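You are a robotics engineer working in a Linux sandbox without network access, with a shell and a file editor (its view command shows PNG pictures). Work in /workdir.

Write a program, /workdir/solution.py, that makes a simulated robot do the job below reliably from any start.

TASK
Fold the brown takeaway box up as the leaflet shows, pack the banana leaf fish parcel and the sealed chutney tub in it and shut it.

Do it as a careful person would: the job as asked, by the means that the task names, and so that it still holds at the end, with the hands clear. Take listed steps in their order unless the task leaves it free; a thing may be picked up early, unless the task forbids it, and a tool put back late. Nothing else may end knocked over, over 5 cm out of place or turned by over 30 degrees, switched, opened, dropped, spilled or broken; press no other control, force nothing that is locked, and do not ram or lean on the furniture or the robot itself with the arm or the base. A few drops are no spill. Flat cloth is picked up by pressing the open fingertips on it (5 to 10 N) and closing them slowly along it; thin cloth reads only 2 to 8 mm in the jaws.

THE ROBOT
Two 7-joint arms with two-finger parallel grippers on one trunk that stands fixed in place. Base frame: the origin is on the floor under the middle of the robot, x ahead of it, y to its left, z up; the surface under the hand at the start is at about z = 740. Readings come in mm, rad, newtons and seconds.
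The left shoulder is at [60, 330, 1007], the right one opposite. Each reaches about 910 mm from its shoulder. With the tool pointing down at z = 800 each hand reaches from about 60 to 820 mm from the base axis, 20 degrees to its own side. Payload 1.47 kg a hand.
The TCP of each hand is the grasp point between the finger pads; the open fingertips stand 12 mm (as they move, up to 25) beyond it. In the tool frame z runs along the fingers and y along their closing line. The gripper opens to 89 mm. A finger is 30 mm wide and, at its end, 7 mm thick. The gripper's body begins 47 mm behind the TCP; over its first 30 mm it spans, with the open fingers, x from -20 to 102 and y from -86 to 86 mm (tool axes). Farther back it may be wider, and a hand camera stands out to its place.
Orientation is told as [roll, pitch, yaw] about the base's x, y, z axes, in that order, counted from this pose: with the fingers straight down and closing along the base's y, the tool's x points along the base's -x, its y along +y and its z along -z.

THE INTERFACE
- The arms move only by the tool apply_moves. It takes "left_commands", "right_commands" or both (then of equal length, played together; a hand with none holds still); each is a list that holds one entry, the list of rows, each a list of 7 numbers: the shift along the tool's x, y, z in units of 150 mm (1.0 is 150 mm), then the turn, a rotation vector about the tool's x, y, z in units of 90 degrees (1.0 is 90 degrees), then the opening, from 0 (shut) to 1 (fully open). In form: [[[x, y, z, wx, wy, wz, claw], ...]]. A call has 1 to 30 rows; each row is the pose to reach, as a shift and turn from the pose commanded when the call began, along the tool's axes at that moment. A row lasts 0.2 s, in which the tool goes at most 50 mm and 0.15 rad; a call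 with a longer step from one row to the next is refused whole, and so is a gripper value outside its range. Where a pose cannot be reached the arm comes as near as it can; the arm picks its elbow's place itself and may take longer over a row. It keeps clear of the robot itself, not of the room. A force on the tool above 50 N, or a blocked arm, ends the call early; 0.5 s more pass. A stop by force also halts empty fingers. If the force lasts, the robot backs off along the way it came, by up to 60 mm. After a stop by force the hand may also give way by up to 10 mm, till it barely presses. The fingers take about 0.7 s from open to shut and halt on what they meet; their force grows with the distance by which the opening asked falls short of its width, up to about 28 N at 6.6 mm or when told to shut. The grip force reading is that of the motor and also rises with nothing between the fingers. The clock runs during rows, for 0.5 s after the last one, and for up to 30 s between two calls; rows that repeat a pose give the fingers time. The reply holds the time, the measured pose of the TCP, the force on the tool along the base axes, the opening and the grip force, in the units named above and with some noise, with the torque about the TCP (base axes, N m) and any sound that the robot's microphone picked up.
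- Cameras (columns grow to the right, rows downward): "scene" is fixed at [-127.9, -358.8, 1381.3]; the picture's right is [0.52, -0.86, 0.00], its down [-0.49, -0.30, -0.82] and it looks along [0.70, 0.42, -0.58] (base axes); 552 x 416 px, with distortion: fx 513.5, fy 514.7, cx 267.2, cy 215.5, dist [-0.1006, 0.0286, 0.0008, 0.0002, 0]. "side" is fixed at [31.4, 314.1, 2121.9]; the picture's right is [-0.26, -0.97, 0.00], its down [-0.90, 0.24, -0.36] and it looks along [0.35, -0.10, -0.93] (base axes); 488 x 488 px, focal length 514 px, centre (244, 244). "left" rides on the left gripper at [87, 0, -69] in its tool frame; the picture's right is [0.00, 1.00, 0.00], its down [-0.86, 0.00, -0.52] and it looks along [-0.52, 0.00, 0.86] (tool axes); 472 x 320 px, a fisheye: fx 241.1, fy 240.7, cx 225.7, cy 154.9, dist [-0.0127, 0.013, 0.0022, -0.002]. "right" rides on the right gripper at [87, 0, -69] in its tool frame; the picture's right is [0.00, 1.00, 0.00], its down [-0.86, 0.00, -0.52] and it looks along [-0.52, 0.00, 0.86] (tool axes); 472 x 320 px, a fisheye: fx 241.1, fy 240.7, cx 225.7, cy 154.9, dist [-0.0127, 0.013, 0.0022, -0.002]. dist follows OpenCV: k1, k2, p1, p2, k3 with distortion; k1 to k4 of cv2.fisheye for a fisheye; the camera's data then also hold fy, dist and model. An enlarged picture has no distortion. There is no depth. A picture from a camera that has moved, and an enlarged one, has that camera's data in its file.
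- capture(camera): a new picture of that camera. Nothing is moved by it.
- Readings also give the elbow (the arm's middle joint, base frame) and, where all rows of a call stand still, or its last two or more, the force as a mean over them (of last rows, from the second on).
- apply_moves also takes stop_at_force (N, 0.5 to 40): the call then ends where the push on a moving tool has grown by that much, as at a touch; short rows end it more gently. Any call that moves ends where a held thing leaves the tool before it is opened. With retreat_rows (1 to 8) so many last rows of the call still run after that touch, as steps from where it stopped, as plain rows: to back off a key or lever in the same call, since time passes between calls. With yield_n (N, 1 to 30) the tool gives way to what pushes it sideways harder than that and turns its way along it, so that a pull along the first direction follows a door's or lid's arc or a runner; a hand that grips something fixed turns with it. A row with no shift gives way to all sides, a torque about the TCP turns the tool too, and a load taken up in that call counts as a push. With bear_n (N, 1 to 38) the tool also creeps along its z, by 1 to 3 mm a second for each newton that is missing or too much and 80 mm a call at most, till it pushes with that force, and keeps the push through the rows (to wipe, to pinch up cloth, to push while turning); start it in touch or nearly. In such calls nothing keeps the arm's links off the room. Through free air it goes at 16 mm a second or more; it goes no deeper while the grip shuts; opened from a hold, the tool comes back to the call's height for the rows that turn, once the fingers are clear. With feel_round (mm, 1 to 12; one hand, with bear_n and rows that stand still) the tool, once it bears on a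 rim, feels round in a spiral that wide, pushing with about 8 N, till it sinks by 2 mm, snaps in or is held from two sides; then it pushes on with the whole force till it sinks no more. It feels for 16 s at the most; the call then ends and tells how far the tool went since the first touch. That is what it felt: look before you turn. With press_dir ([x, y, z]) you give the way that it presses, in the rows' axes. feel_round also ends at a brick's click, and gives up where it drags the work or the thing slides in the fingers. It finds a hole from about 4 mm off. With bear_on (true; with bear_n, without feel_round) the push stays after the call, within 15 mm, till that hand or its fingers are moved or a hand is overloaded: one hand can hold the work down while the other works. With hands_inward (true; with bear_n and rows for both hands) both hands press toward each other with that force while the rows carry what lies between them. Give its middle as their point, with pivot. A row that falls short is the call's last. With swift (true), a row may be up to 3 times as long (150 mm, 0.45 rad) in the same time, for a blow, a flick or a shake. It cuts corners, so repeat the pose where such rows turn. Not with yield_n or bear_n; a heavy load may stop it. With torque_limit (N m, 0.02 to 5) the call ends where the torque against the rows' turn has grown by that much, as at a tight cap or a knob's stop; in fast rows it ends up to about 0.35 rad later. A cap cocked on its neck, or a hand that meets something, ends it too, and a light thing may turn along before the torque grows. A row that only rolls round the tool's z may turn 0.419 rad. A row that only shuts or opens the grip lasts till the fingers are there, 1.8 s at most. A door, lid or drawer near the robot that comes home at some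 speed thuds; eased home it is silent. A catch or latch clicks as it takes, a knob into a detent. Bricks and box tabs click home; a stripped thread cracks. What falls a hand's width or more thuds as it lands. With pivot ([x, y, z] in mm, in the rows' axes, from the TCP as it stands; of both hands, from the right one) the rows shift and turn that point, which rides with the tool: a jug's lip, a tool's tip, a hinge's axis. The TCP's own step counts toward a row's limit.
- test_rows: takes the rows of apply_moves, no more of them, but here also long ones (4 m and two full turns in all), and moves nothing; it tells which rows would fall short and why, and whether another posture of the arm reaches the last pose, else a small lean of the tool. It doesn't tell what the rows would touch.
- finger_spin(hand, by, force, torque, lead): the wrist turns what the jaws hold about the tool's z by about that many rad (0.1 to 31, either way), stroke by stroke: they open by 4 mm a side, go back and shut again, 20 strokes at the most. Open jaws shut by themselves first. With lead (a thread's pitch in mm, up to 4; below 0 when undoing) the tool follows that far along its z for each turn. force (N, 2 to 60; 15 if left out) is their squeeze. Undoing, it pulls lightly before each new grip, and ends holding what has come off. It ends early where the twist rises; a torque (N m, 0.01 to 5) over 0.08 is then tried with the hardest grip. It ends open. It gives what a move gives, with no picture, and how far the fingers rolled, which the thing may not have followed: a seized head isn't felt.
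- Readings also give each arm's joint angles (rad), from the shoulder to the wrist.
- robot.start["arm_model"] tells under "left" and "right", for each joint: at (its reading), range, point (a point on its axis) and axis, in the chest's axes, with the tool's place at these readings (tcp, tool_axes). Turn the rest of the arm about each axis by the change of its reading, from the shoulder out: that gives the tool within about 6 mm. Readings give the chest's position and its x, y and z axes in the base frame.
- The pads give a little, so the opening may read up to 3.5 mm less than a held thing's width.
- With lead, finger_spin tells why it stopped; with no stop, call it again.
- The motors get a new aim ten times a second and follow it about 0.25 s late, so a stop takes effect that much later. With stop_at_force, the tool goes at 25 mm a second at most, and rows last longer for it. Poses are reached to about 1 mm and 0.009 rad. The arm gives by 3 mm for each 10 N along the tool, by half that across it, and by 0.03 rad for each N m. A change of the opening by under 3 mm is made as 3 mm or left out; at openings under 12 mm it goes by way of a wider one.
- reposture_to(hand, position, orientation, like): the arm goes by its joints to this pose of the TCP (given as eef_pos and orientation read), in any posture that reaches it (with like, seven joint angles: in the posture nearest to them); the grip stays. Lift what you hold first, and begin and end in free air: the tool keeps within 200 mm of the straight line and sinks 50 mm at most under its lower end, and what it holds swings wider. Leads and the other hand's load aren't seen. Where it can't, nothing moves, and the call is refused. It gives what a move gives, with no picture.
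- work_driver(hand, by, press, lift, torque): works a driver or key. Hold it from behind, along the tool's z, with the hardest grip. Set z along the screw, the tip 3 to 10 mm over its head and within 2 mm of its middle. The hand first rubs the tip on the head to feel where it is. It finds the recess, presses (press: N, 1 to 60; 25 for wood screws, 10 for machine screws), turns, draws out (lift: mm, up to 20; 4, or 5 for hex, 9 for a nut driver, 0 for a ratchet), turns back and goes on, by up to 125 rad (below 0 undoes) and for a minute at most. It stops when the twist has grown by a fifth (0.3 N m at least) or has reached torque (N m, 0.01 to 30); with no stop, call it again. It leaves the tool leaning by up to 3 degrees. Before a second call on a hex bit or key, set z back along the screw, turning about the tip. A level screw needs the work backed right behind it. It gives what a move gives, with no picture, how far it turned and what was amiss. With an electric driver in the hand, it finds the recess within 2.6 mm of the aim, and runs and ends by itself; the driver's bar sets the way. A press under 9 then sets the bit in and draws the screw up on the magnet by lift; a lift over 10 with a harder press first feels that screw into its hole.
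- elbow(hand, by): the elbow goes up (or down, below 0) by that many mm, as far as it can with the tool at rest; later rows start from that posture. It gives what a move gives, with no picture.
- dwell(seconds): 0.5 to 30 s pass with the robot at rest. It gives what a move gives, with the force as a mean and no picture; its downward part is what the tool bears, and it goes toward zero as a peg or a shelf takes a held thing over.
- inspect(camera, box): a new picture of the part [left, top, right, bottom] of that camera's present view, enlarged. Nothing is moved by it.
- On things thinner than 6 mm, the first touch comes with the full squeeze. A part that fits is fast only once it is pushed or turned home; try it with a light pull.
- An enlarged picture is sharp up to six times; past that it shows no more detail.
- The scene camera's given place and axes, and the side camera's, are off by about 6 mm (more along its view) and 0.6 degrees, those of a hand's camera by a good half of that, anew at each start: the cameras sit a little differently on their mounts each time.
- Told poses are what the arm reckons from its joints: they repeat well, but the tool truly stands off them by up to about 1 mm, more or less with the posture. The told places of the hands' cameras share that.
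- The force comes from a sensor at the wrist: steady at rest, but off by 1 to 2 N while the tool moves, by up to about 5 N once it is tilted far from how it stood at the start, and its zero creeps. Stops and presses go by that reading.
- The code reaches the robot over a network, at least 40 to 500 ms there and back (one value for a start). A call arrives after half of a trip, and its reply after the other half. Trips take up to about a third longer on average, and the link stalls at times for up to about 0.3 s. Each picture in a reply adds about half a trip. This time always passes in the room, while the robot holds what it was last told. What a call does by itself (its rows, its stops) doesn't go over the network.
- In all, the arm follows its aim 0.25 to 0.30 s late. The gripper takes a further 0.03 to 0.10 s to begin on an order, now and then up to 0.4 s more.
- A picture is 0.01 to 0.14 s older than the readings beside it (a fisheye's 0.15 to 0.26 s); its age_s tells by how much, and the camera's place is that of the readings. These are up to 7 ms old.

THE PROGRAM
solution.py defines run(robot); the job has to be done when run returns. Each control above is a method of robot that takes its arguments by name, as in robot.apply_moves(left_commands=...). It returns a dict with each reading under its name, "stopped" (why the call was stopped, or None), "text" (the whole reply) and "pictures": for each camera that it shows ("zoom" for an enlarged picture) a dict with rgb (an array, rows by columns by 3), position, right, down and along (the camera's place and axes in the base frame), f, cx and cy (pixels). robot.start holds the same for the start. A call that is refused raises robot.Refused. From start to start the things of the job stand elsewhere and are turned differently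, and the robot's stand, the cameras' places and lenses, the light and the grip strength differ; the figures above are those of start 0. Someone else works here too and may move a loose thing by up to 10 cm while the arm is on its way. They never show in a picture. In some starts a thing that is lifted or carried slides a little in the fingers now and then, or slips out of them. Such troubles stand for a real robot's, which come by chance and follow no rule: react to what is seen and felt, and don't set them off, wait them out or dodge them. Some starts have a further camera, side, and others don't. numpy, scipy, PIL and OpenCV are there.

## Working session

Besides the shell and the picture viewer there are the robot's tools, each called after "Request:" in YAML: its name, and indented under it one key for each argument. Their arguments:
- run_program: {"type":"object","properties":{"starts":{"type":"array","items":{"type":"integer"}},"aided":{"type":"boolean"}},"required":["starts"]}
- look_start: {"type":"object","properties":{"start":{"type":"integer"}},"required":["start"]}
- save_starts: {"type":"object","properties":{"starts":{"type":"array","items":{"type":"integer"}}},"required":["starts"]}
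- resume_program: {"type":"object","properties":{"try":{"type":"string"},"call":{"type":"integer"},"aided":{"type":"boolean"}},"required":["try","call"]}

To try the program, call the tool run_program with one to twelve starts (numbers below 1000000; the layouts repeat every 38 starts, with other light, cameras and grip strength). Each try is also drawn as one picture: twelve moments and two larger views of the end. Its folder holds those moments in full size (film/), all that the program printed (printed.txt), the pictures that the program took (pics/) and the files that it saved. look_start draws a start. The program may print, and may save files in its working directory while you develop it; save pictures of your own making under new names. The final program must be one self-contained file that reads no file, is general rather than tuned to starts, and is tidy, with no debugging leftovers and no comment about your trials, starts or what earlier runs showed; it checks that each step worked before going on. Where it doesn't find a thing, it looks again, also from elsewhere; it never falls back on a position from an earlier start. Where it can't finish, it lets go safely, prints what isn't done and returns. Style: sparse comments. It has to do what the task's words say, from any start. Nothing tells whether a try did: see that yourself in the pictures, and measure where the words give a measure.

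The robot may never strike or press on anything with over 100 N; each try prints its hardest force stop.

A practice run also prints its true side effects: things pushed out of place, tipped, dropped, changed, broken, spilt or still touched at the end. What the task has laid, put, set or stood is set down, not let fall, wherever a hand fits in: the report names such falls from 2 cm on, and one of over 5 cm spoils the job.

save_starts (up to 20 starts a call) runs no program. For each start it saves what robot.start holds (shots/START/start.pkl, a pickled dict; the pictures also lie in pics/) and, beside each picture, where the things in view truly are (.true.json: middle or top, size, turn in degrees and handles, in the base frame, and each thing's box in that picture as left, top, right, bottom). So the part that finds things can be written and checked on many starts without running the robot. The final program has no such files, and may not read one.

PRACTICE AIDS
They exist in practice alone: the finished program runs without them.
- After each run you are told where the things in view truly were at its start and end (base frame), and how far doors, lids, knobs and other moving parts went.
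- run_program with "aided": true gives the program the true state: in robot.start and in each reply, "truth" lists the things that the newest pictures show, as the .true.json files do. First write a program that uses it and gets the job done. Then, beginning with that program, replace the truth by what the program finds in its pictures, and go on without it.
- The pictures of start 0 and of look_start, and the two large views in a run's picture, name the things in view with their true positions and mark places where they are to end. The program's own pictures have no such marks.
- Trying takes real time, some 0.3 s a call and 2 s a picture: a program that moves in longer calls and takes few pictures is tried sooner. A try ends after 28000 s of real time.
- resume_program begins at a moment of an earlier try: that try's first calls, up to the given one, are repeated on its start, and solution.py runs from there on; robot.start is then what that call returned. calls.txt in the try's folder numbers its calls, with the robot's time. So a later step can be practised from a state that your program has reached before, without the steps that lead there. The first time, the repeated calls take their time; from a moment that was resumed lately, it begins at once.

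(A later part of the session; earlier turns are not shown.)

View /workdir/pics/a.png

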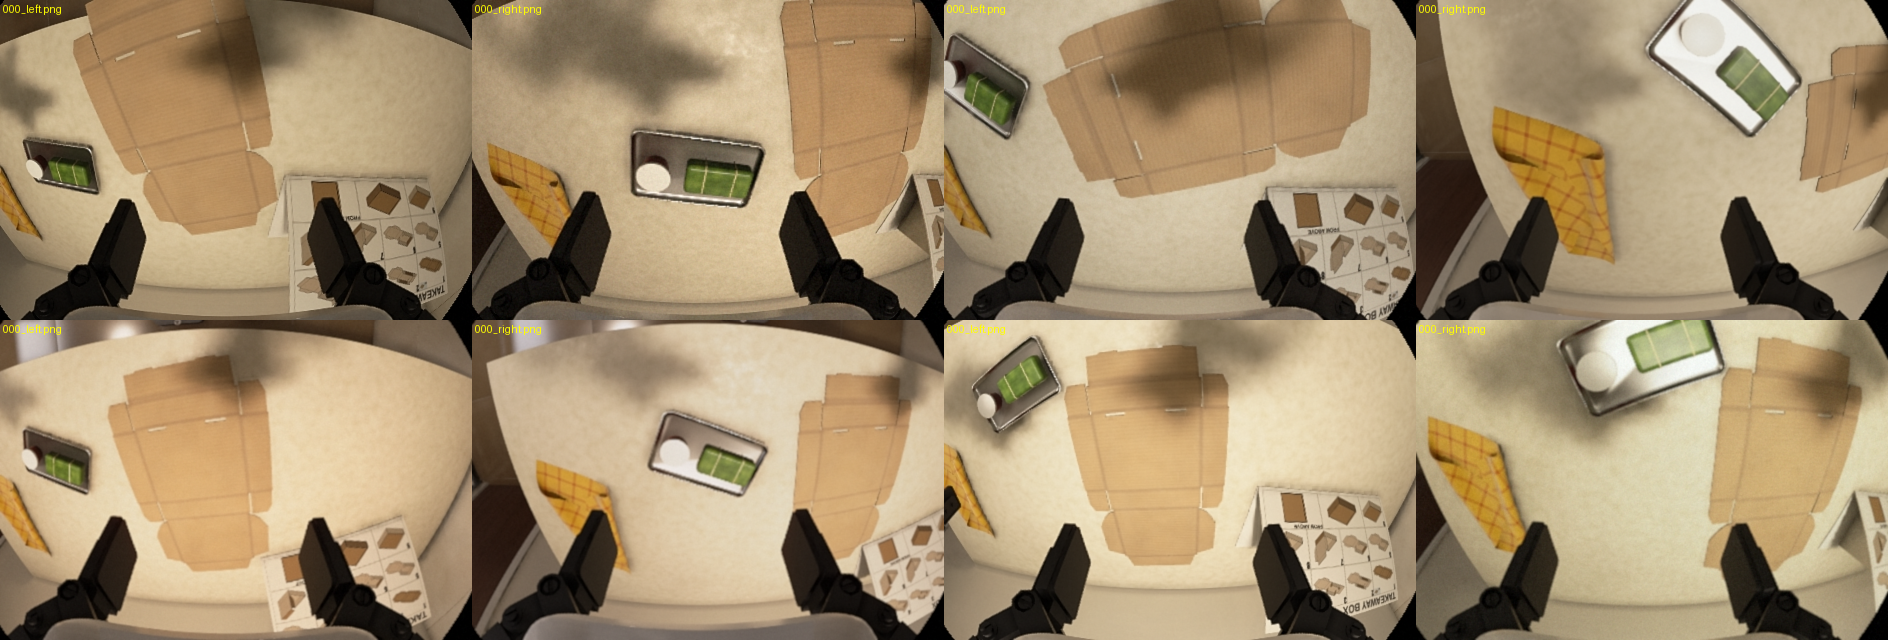

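View /workdir/pics/tops.png

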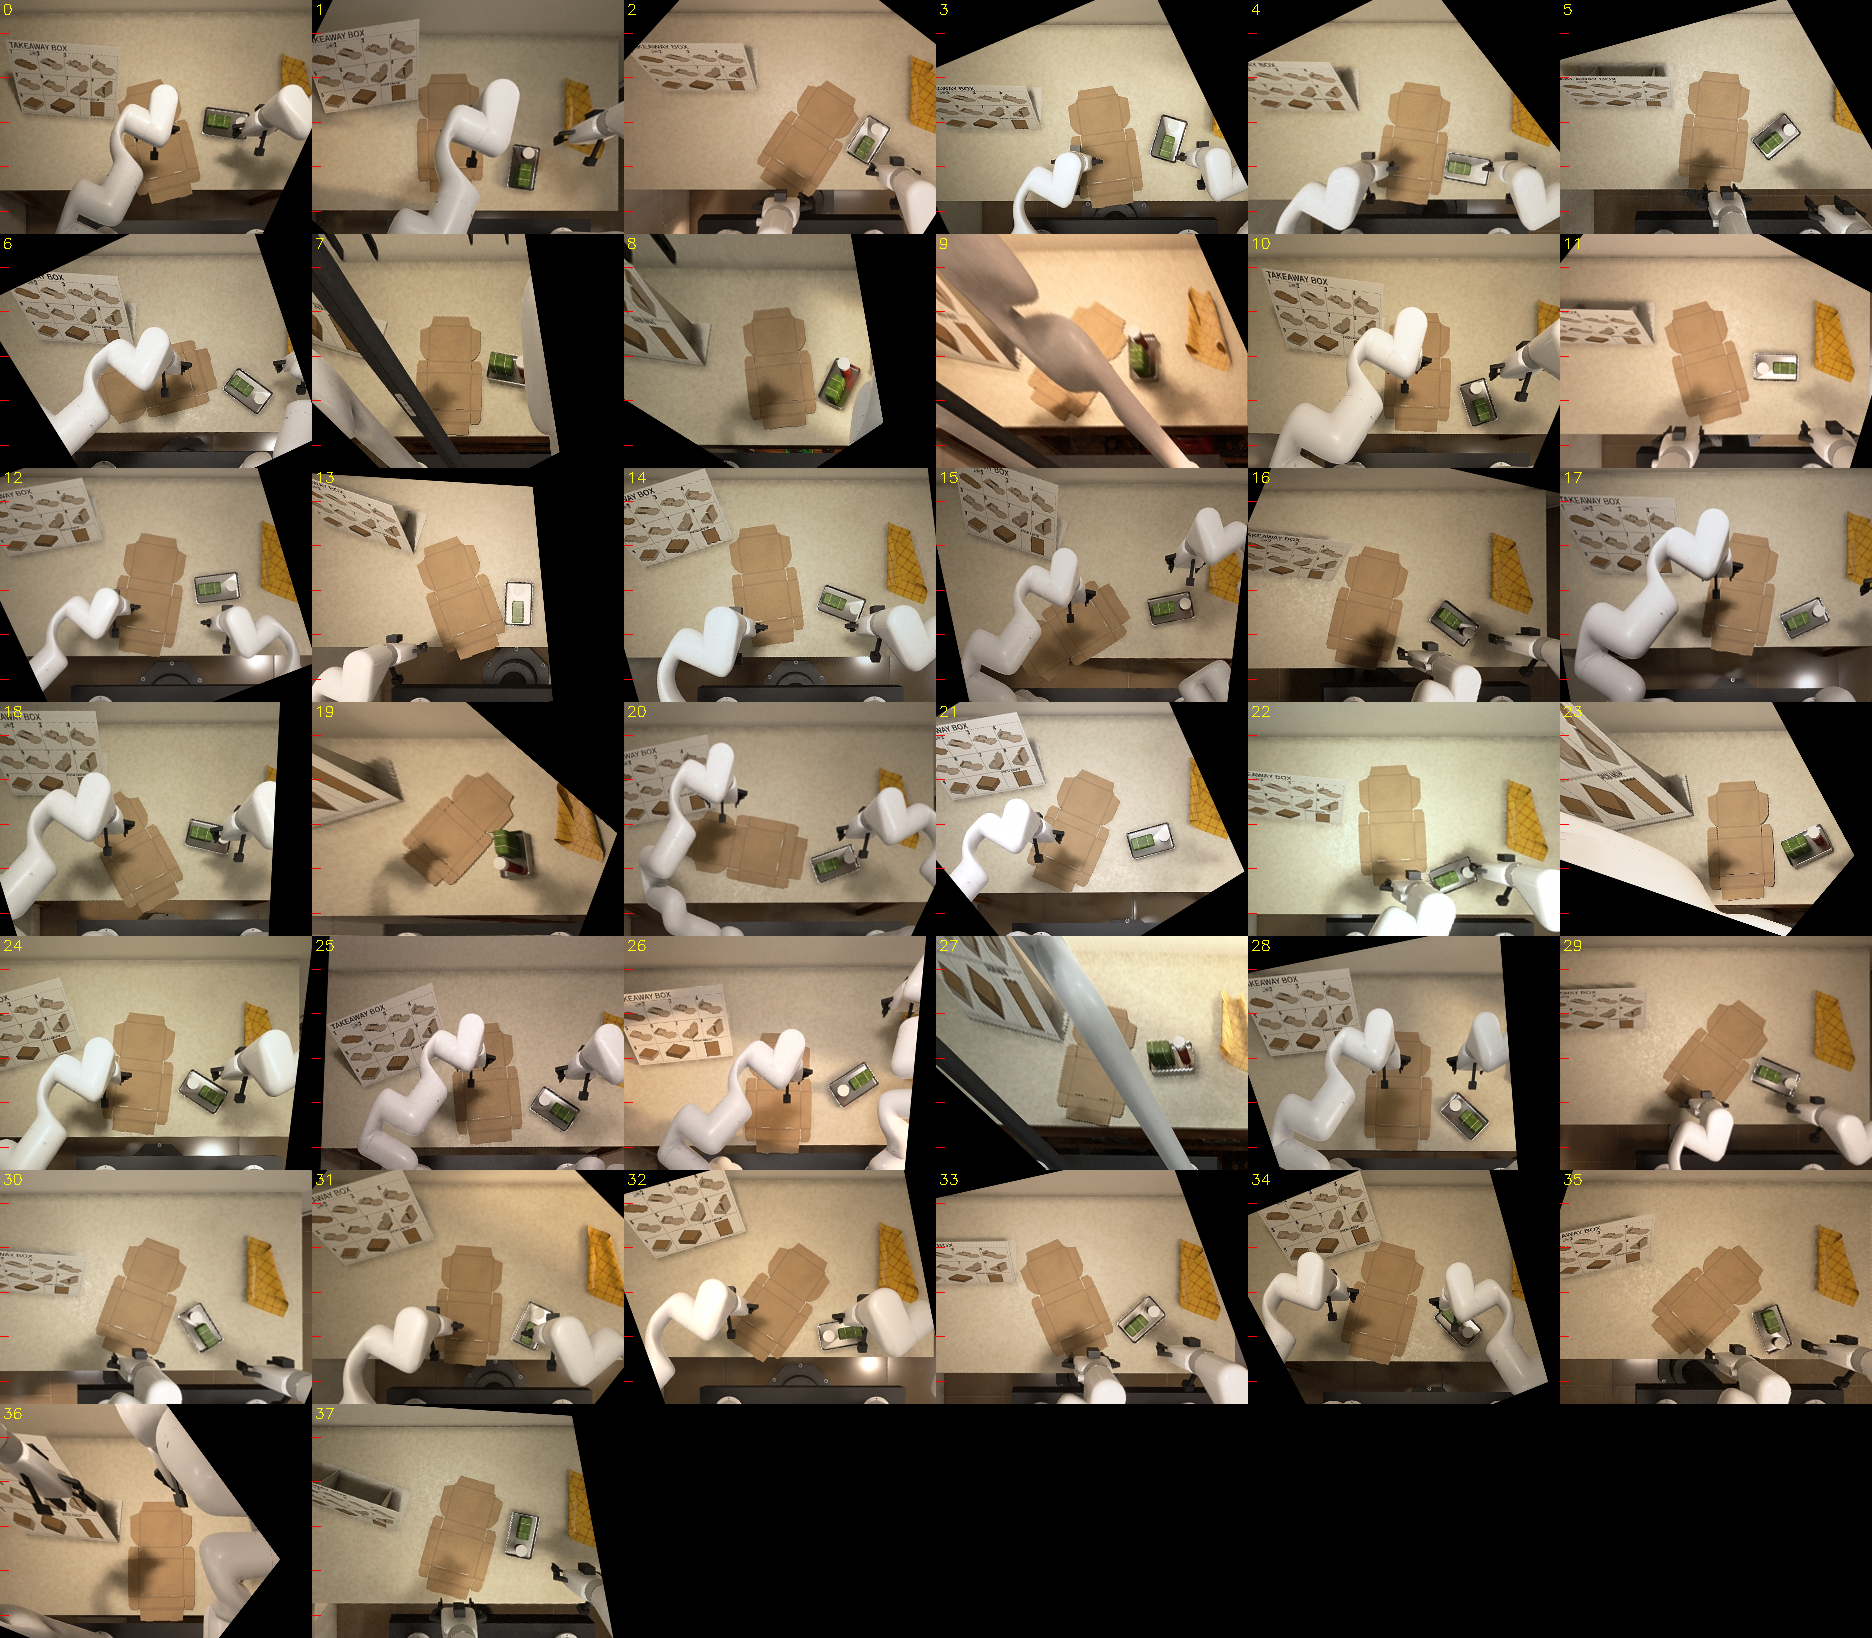

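```bash
cd /workdir; ls; ls dev; wc -l dev/*.py
```

```text
dev
geo.py
mont.py
pics
runs
shots
solution.py
start0
build.sh
cam.py
e1.py
e10.py
e11.py
e12.py
e13.py
e14.py
e15.py
e16.py
e17.py
e18.py
e19.py
e2.py
e20.py
e21.py
e22.py
e23.py
e24.py
e25.py
e26.py
e27.py
e28.py
e3.py
e4.py
e5.py
e6.py
e7.py
e8.py
e9.py
fitk.py
lib0.py
lib1.py
ops0.py
ops1.py
ops2.py
ops3.py
ops4.py
ops5.py
   25 dev/cam.py
   17 dev/e1.py
   28 dev/e10.py
   24 dev/e11.py
   11 dev/e12.py
    6 dev/e13.py
   20 dev/e14.py
    7 dev/e15.py
    6 dev/e16.py
   18 dev/e17.py
   10 dev/e18.py
   18 dev/e19.py
   18 dev/e2.py
   17 dev/e20.py
   25 dev/e21.py
   16 dev/e22.py
   34 dev/e23.py
   15 dev/e24.py
   21 dev/e25.py
   13 dev/e26.py
   21 dev/e27.py
   23 dev/e28.py
   26 dev/e3.py
   23 dev/e4.py
   31 dev/e5.py
   19 dev/e6.py
   20 dev/e7.py
   20 dev/e8.py
   32 dev/e9.py
   21 dev/fitk.py
   98 dev/lib0.py
  149 dev/lib1.py
   64 dev/ops0.py
   55 dev/ops1.py
   40 dev/ops2.py
   16 dev/ops3.py
   27 dev/ops4.py
   31 dev/ops5.py
 1065 total
```

```bash
cd /workdir/dev; cat build.sh; cat lib1.py; cat ops2.py
```

```text
#!/bin/bash
cd /workdir/dev; cat "$@" > ../solution.py
import numpy as np, cv2, time, re
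from scipy.spatial.transform import Rotation as Rot
np.set_printoptions(precision=1,suppress=True,linewidth=200)
R0=np.diag([-1.,1.,-1.]); HANDS=('left','right'); SG={'left':-1,'right':1}; OUT={'left':270,'right':-270}
def rv(v): return Rot.from_rotvec(v).as_matrix()
def rx(d): return rv([np.radians(d),0,0])
def ry(d): return rv([0,np.radians(d),0])
def rz(d): return rv([0,0,np.radians(d)])
def logr(R): return Rot.from_matrix(R).as_rotvec()
def A(*v): return np.array(v,float)
def sd(a): return np.sin(np.radians(a))
def cd(a): return np.cos(np.radians(a))
norm=np.linalg.norm; I=np.interp
def tipz(w): return -30.04+np.sqrt(55**2-(35.465-(88.8-w)/2)**2)
class Arm:
    def __init__(s,m,chest):
        s.q0=np.array(m['at']); s.lo,s.hi=np.array(m['range']).T
        s.pt=np.array(m['point'])+chest; s.ax=np.array(m['axis'],float); s.ax/=np.linalg.norm(s.ax,axis=1)[:,None]
        s.p=np.array(m['tcp'])+chest; u,_,v=np.linalg.svd(np.array(m['tool_axes']).T); s.R=u@v
    def fk(s,q):
        R=np.eye(3); t=np.zeros(3); P=[];Z=[]
        for i in range(7):
            p=R@s.pt[i]+t; z=R@s.ax[i]; P.append(p); Z.append(z)
            Q=rv(z*(q[i]-s.q0[i])); R=Q@R; t=Q@(t-p)+p
        p=R@s.p+t; P=np.array(P); Z=np.array(Z)
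        return p,R@s.R,np.vstack([np.cross(Z,p-P).T,Z.T]),P
    def ik(s,p,R,q,j3=0.):
        q=np.array(q,float); q[2]=j3; free=[0,1,3,4,5,6]
        for _ in range(80):
            a,B,J,_=s.fk(q); e=np.r_[(p-a)/300,logr(R@B.T)]
            if np.abs(e).max()<1e-4: return q
            J=J[:,free]; J[:3]/=300
            d=np.linalg.solve(J.T@J+1e-3*np.eye(6),J.T@e); q[free]+=d/max(1,np.abs(d).max()/.3)
        return None
class Short(Exception): pass
class Bot:
    def __init__(s,robot):
        s.r=robot; s.last=robot.start; s.cmd={}; s.grip={}; s.truth={}; s.holder=None
        s.note(robot.start)
        if 'left_eef_pos' not in robot.start: s.note(robot.dwell(seconds=.5))
        for h in HANDS:
            s.sync(h); s.grip[h]=min(1.,s.last[h+'_width']/88.8)
            if s.grip[h]<.03: s.grip[h]=0.
    def note(s,r):
        if 'left_eef_pos' in r: s.last=r
        for t in r.get('truth') or []: s.truth[t['name'].replace('brown takeaway box ','')]=t
        return r
    def pose(s,h): return np.array(s.last[h+'_eef_pos']),Rot.from_euler('xyz',s.last[h+'_orientation']).as_matrix()@R0
    def force(s,h): return np.array(s.last[h+'_ft_force'])
    def sync(s,h):
        p,R=s.pose(h); f=s.force(h); s.cmd[h]=(p-.55*f*(norm(f)>4),R)
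    def path(s,h,wps,step,astep):
        p,R=s.cmd[h]; g=s.grip[h]; out=[]
        for w in wps:
            q=p if w[0] is None else np.array(w[0],float); Q=R if len(w)<2 or w[1] is None else w[1]; k=g if len(w)<3 or w[2] is None else w[2]
            d=logr(R.T@Q); n=max(1,int(np.ceil(max(norm(q-p)/step,norm(d)/astep)-1e-9)))
            for i in range(1,n+1): out.append((p+(q-p)*i/n,R@rv(d*i/n),k))
            p,R,g=q,Q,k
        return out
    def go(s,left=None,right=None,step=40,astep=0.13,**kw):
        P={h:s.path(h,w,step,astep) for h,w in (('left',left),('right',right)) if w}
        n=max(map(len,P.values()))
        for h in P: P[h]+= [P[h][-1]]*(n-len(P[h]))
        for i in range(0,n,30):
            a={}
            for h in P:
                p,R=s.cmd[h]
                a[h+'_commands']=[[[*map(float,R.T@(q-p)/150),*map(float,logr(R.T@Q)/(np.pi/2)),float(g)] for q,Q,g in P[h][i:i+30]]]
            r=s.note(s.r.apply_moves(**a,**kw))
            for h in P:
                q,Q,g=P[h][i:i+30][-1]; s.cmd[h]=(q,Q); s.grip[h]=g
            extra=[l for l in r['text'].split('\n') if not re.match(r'(left|right)_|time|chest|(left|right) joints allow|stops so far',l) and 'changed by as much' not in l]
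            if extra: print('  !!',extra)
            short='out of reach' in r['text']
            for h in HANDS:
                if r['stopped'] or (short and h in P) or (norm(s.force(h))<2 and norm(s.cmd[h][0]-s.pose(h)[0])>2.5):
                    if not r['stopped'] and not short: print('  resync',h,s.cmd[h][0]-s.pose(h)[0])
                    s.sync(h)
            if short: print(r['left_joint angles'],r['right_joint angles']); raise Short()
            if r['stopped']: break
        return r
    def do(s,h,wps,**kw): return s.go(**{h:wps},**kw)
    def posture(s,h,p,R,j3=0.):
        arm=Arm(s.r.start['arm_model'][h],A(0,0,1007)); sg=-SG[h]
        j1=-sg*np.arctan2(p[1]-sg*330,p[0]-60)
        q=arm.ik(p,R,[j1,.2,0,2.,0,.8,0],j3); q[6]=(q[6]+np.pi)%(2*np.pi)-np.pi
        s.note(s.r.reposture_to(hand=h,position=[*map(float,p)],orientation=[*map(float,Rot.from_matrix(R@R0).as_euler('xyz'))],like=[*map(float,q)]))
        s.sync(h)
    # box frame
    def W(s,x,y,z): return s.c+s.B@A(x,y,z)
    def Rt(s,st,tx=0,ty=0): return s.B@rx(tx)@ry(ty)@rz(90+st)@R0
    def tip(s,x,y,z,st,w=0,tx=0,ty=0,off=(0,0)):
        R=s.Rt(st,tx,ty); return (s.W(x,y,z)-R[:,2]*tipz(w)-s.B@rx(tx)@ry(ty)@A(*off,0),R,w/88.8)
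    def at(s,h):
        p,R=s.pose(h); return s.B.T@(p+R[:,2]*tipz(s.last[h+'_width'])-s.c)-s.shift()
    def shift(s):
        if not s.holder: return np.zeros(3)
        d=s.B.T@(s.pose(s.holder[0])[0]-s.holder[1]); d[2]=0; return d
    def F(s,h): return s.B.T@s.force(h)
    def stalk(s,h):
        x=s.B.T@s.cmd[h][1][:,0]; a=np.degrees(np.arctan2(x[0],-x[1]))
        return (a+45)%360-45 if h=='left' else (a-45)%360-315
    def over(s,h,x,y,st,z=90,w=0):
        p=s.cmd[h][0]; a=s.stalk(h); q=s.tip(x,y,z,st,w)[0]; p=A(p[0],p[1],max(p[2],q[2])); n=int(abs(st-a)//60)+1
        return [(p,)]+[(p+(q-p)*i/n,s.Rt(a+(st-a)*i/n),w/88.8) for i in range(1,n+1)]
    def turn(s,h,st):
        p,R=s.cmd[h]; a=s.stalk(h); n=int(abs(st-a)//60)+1
        s.do(h,[(p,s.Rt(a+(st-a)*i/n)) for i in range(1,n+1)],astep=.4 if abs(R[2,2]+1)<1e-4 else .13)
    def hold(s,h,x,y,st,f=26,w=0,tx=0,ty=0):
        z=3+6*abs(sd(tx))+15*abs(sd(ty))
        p=s.tip(x,y,z,st,w,tx,ty)[0]; u=A(60,-330*SG[h],p[2])-p; u/=norm(u)
        s.do(h,[s.tip(x,y,z+5,st,w,tx,ty)]); p0=s.pose(h)[0]
        q=p+0.22*f*u-A(0,0,.45*f)
        s.do(h,[(p,),(q,),(q,)],step=5)
        k=f/max(s.force(h)[2],f/1.8)
        if k>1.1: q=p+(q-p)*k; s.do(h,[(q,),(q,)],step=5)
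        d=s.pose(h)[0]-p0; d[2]=0; s.c=s.c+d; s.holder=(h,s.pose(h)[0]); print('hold',h,d[:2],s.F(h))
    def drag(s,h,x,y,dx,dy,st):
        s.do(h,s.over(h,x,y,st)+[s.tip(x,y,6,st),s.tip(x,y,1,st)])
        p0=s.pose(h)[0]; p=s.cmd[h][0]
        s.do(h,[(p,)]*7+[(p+s.B@A(dx,dy,0),),(None,)],step=10,bear_n=10); s.sync(h)
        d=s.pose(h)[0]-p0; d[2]=0; s.c=s.c+d; print('drag',d,s.F(h))
        s.do(h,[(s.pose(h)[0]+A(0,0,25),)]); s.sync(h)
    def unhold(s,z=90):
        h=s.holder[0]; s.c=s.c+s.B@s.shift(); s.holder=None; p=s.pose(h)[0]
        return [((s.cmd[h][0]+p)/2,),(p+A(0,0,1),),(p+A(0,0,8),),(p+A(0,0,z),)]
    # dev
    def rep(s,h,tag): print('  ',tag,'t=%.0f'%s.last['time'],s.at(h),'F',s.F(h),'w',s.last[h+'_width'],'shift',s.shift()[:2])
    def pang(s,r):
        T={t['name'].replace('brown takeaway box ',''):t for t in r.get('truth') or []}
        b=T.get('brown takeaway box')
        print('   ',b and '%d,%d,%d y%d t%d'%(*b['centre'],b['yaw'],b['tilt']),' '.join(sorted('%s=%d'%(''.join(w[0] for w in n.split()).upper(),t['now']) for n,t in T.items() if abs(t.get('now',0))>=1)))
    def zoom(s,cam,p,half=60):
        if not hasattr(s,'cams'): s.cams={}
        if cam not in s.cams: s.cams[cam]=s.r.start['pictures'].get(cam) or s.r.capture(camera=cam)['pictures'][cam]
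        c=s.cams[cam]
        d=np.array(p)-c['position']; z=d@c['along']; u=c['cx']+c['f']*(d@c['right'])/z; v=c['cy']+c['f']*(d@c['down'])/z
        k=half*c['f']/z
        H,W=c['rgb'].shape[:2]
        return s.note(s.r.inspect(camera=cam,box=[int(max(0,u-k)),int(max(0,v-k*.75)),int(min(W,u+k)),int(min(H,v+k*.75))]))
    def pic(s,cam='scene',p=(0,0,30),half=190): s.pang(s.zoom(cam,s.W(*p),half))
    def locate(s):
        r=s.note(s.r.capture(camera='side')); s.pang(r)
        T_=s.truth; b=T_['brown takeaway box']; yaw=b['yaw']
        for n,k in (('lid',0),('back wall',0),('front wall',180)):
            if n in T_:
                a=T_[n]['axis']; y=np.degrees(np.arctan2(a[1],a[0]))+k; yaw=yaw+((y-yaw+180)%360-180); break
        s.c=A(b['centre'][0],b['centre'][1],740); s.yaw=yaw; s.B=rz(yaw)
        if s.holder: s.holder=(s.holder[0],s.pose(s.holder[0])[0])
def floor(b,h,x,y,st,**kw):
    b.do(h,[b.tip(x,y,z,st,**kw) for z in (6,3,1.5,0,-1,-2,-2)])
    z0=b.B.T@(b.pose(h)[0]-b.tip(x,y,0,st,**kw)[0]); print('   z0 %.1f'%z0[2],b.F(h)); return z0[2]
def side(b,h,sg,st,end=152,wait=8):
    z0=floor(b,h,sg*170,0,st)
    def P(th):
        r=50-I(th,[0,20,60],[9,9,6])
        return b.tip(sg*(99+r*cd(th)+1.45*sd(th)+16),0,z0+1.45+(r+I(th,[0,20,60],[9,6,0]))*sd(th)-1.45*cd(th)-.6*(th==0),st)
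    b.do(h,[P(0),P(0)],step=4); b.rep(h,0)
    b.do(h,[P(t) for t in np.linspace(5,end,24)]+[P(end)]); b.rep(h,end); b.note(b.r.dwell(seconds=wait))
    b.do(h,[P(125),b.tip(sg*120,0,60,st),b.tip(sg*120,0,90,st)])
def ear(b,h,sx,sy,st,end=148,a=-20,z=14,wait=8):
    def P(ph,d=1.5,z=z,r=44):
        n=A(cd(ph),sd(ph)); e=A(-sd(ph),cd(ph))
        c=e*r+n*(1.45-d)+A(16*np.clip(n[0]*4,-1,1),9*np.clip(n[1]*4,-1,1))
        return b.tip(sx*(99+c[0]),sy*(83.2+c[1]),z,st)
    b.do(h,[P(a-5,-14,90,30),P(a-5,-14,z,30)]+[P(t) for t in list(range(a,end,10))+[end]*2],step=25)
    assert norm(b.F(h))<8
    b.note(b.r.dwell(seconds=wait))
    b.do(h,[P(t) for t in (end-15,end-30,100,90,80)]+[P(80,-4),P(80,-6,90)])
def reset(b,h,sg,st):
    b.do(h,[b.tip(sg*135,0,90,st),b.tip(sg*135,0,30,st),b.tip(sg*120,0,30,st)]+[b.tip(sg*112,0,30,st)]*8+[b.tip(sg*130,0,30,st),b.tip(sg*130,0,90,st)],step=25)
def pair(b,h,X,near,far):
    d=A(*far)-near; m=(A(*far)+near)/2
    return b.tip(X,m[0],m[1],OUT[h],w=norm(d),tx=np.degrees(np.arctan2(d[1],d[0])))
def crank(b,h,X):
    st=0; z0=floor(b,h,X,-216,st)
    b.do(h,[b.tip(X,-198.5,z0-.6,st)]*2,step=4); b.rep(h,0); ref=b.at(h)[1]+191
    def P(th,c,dz=0): return b.tip(X,-86.6-(104.4-c)*cd(th)-1.45*sd(th)+ref,z0+max(3*(dz>0),(104.4-c)*sd(th)-dz),st)
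    b.do(h,[P(t,I(t,[0,15,30],[8,5.5,4.5])) for t in (1,2.5,4,6,9,12,15,18,21,24,27,30)]); b.note(b.r.dwell(seconds=4)); b.rep(h,30)
    b.do(h,[P(t,3) for t in (24,18,12)]+[b.tip(X,-216,16,st),b.tip(X,-216,z0+3,st)])
    b.do(h,[P(t,I(t,[8,20,33,48,70],[3,6,11,14,15]),10) for t in (7,7,10,13,16,20,24,28,33,38,43,48,55,62,70)],step=8); b.rep(h,70); b.pic(p=(0,-90,50),half=130)
    def Q(a,s,r=46):
        f=a+s
        return b.tip(X,-86.6-50*cd(a)-r*cd(f)-1.45*sd(f)+ref+I(f,[175,205],[0,24]),z0+1.45+50*sd(a)+r*sd(f)-1.45*cd(f),st)
    for seg in ([(58,50),(72,48),(88,46)],[(90,60),(90,75)],[(90,90),(90,102)],[(90,114),(90,126)],[(90,136),(90,145)]):
        b.do(h,[Q(*k) for k in seg],step=7); b.rep(h,seg[-1]); b.pic(p=(0,-90,50),half=130)
        assert norm(b.F(h))<22
    b.note(b.r.dwell(seconds=6))
    b.do(h,[Q(86,116),Q(80,90),Q(65,70),b.tip(X,-95,125,st)]); b.pic(p=(0,-90,50),half=130)
```

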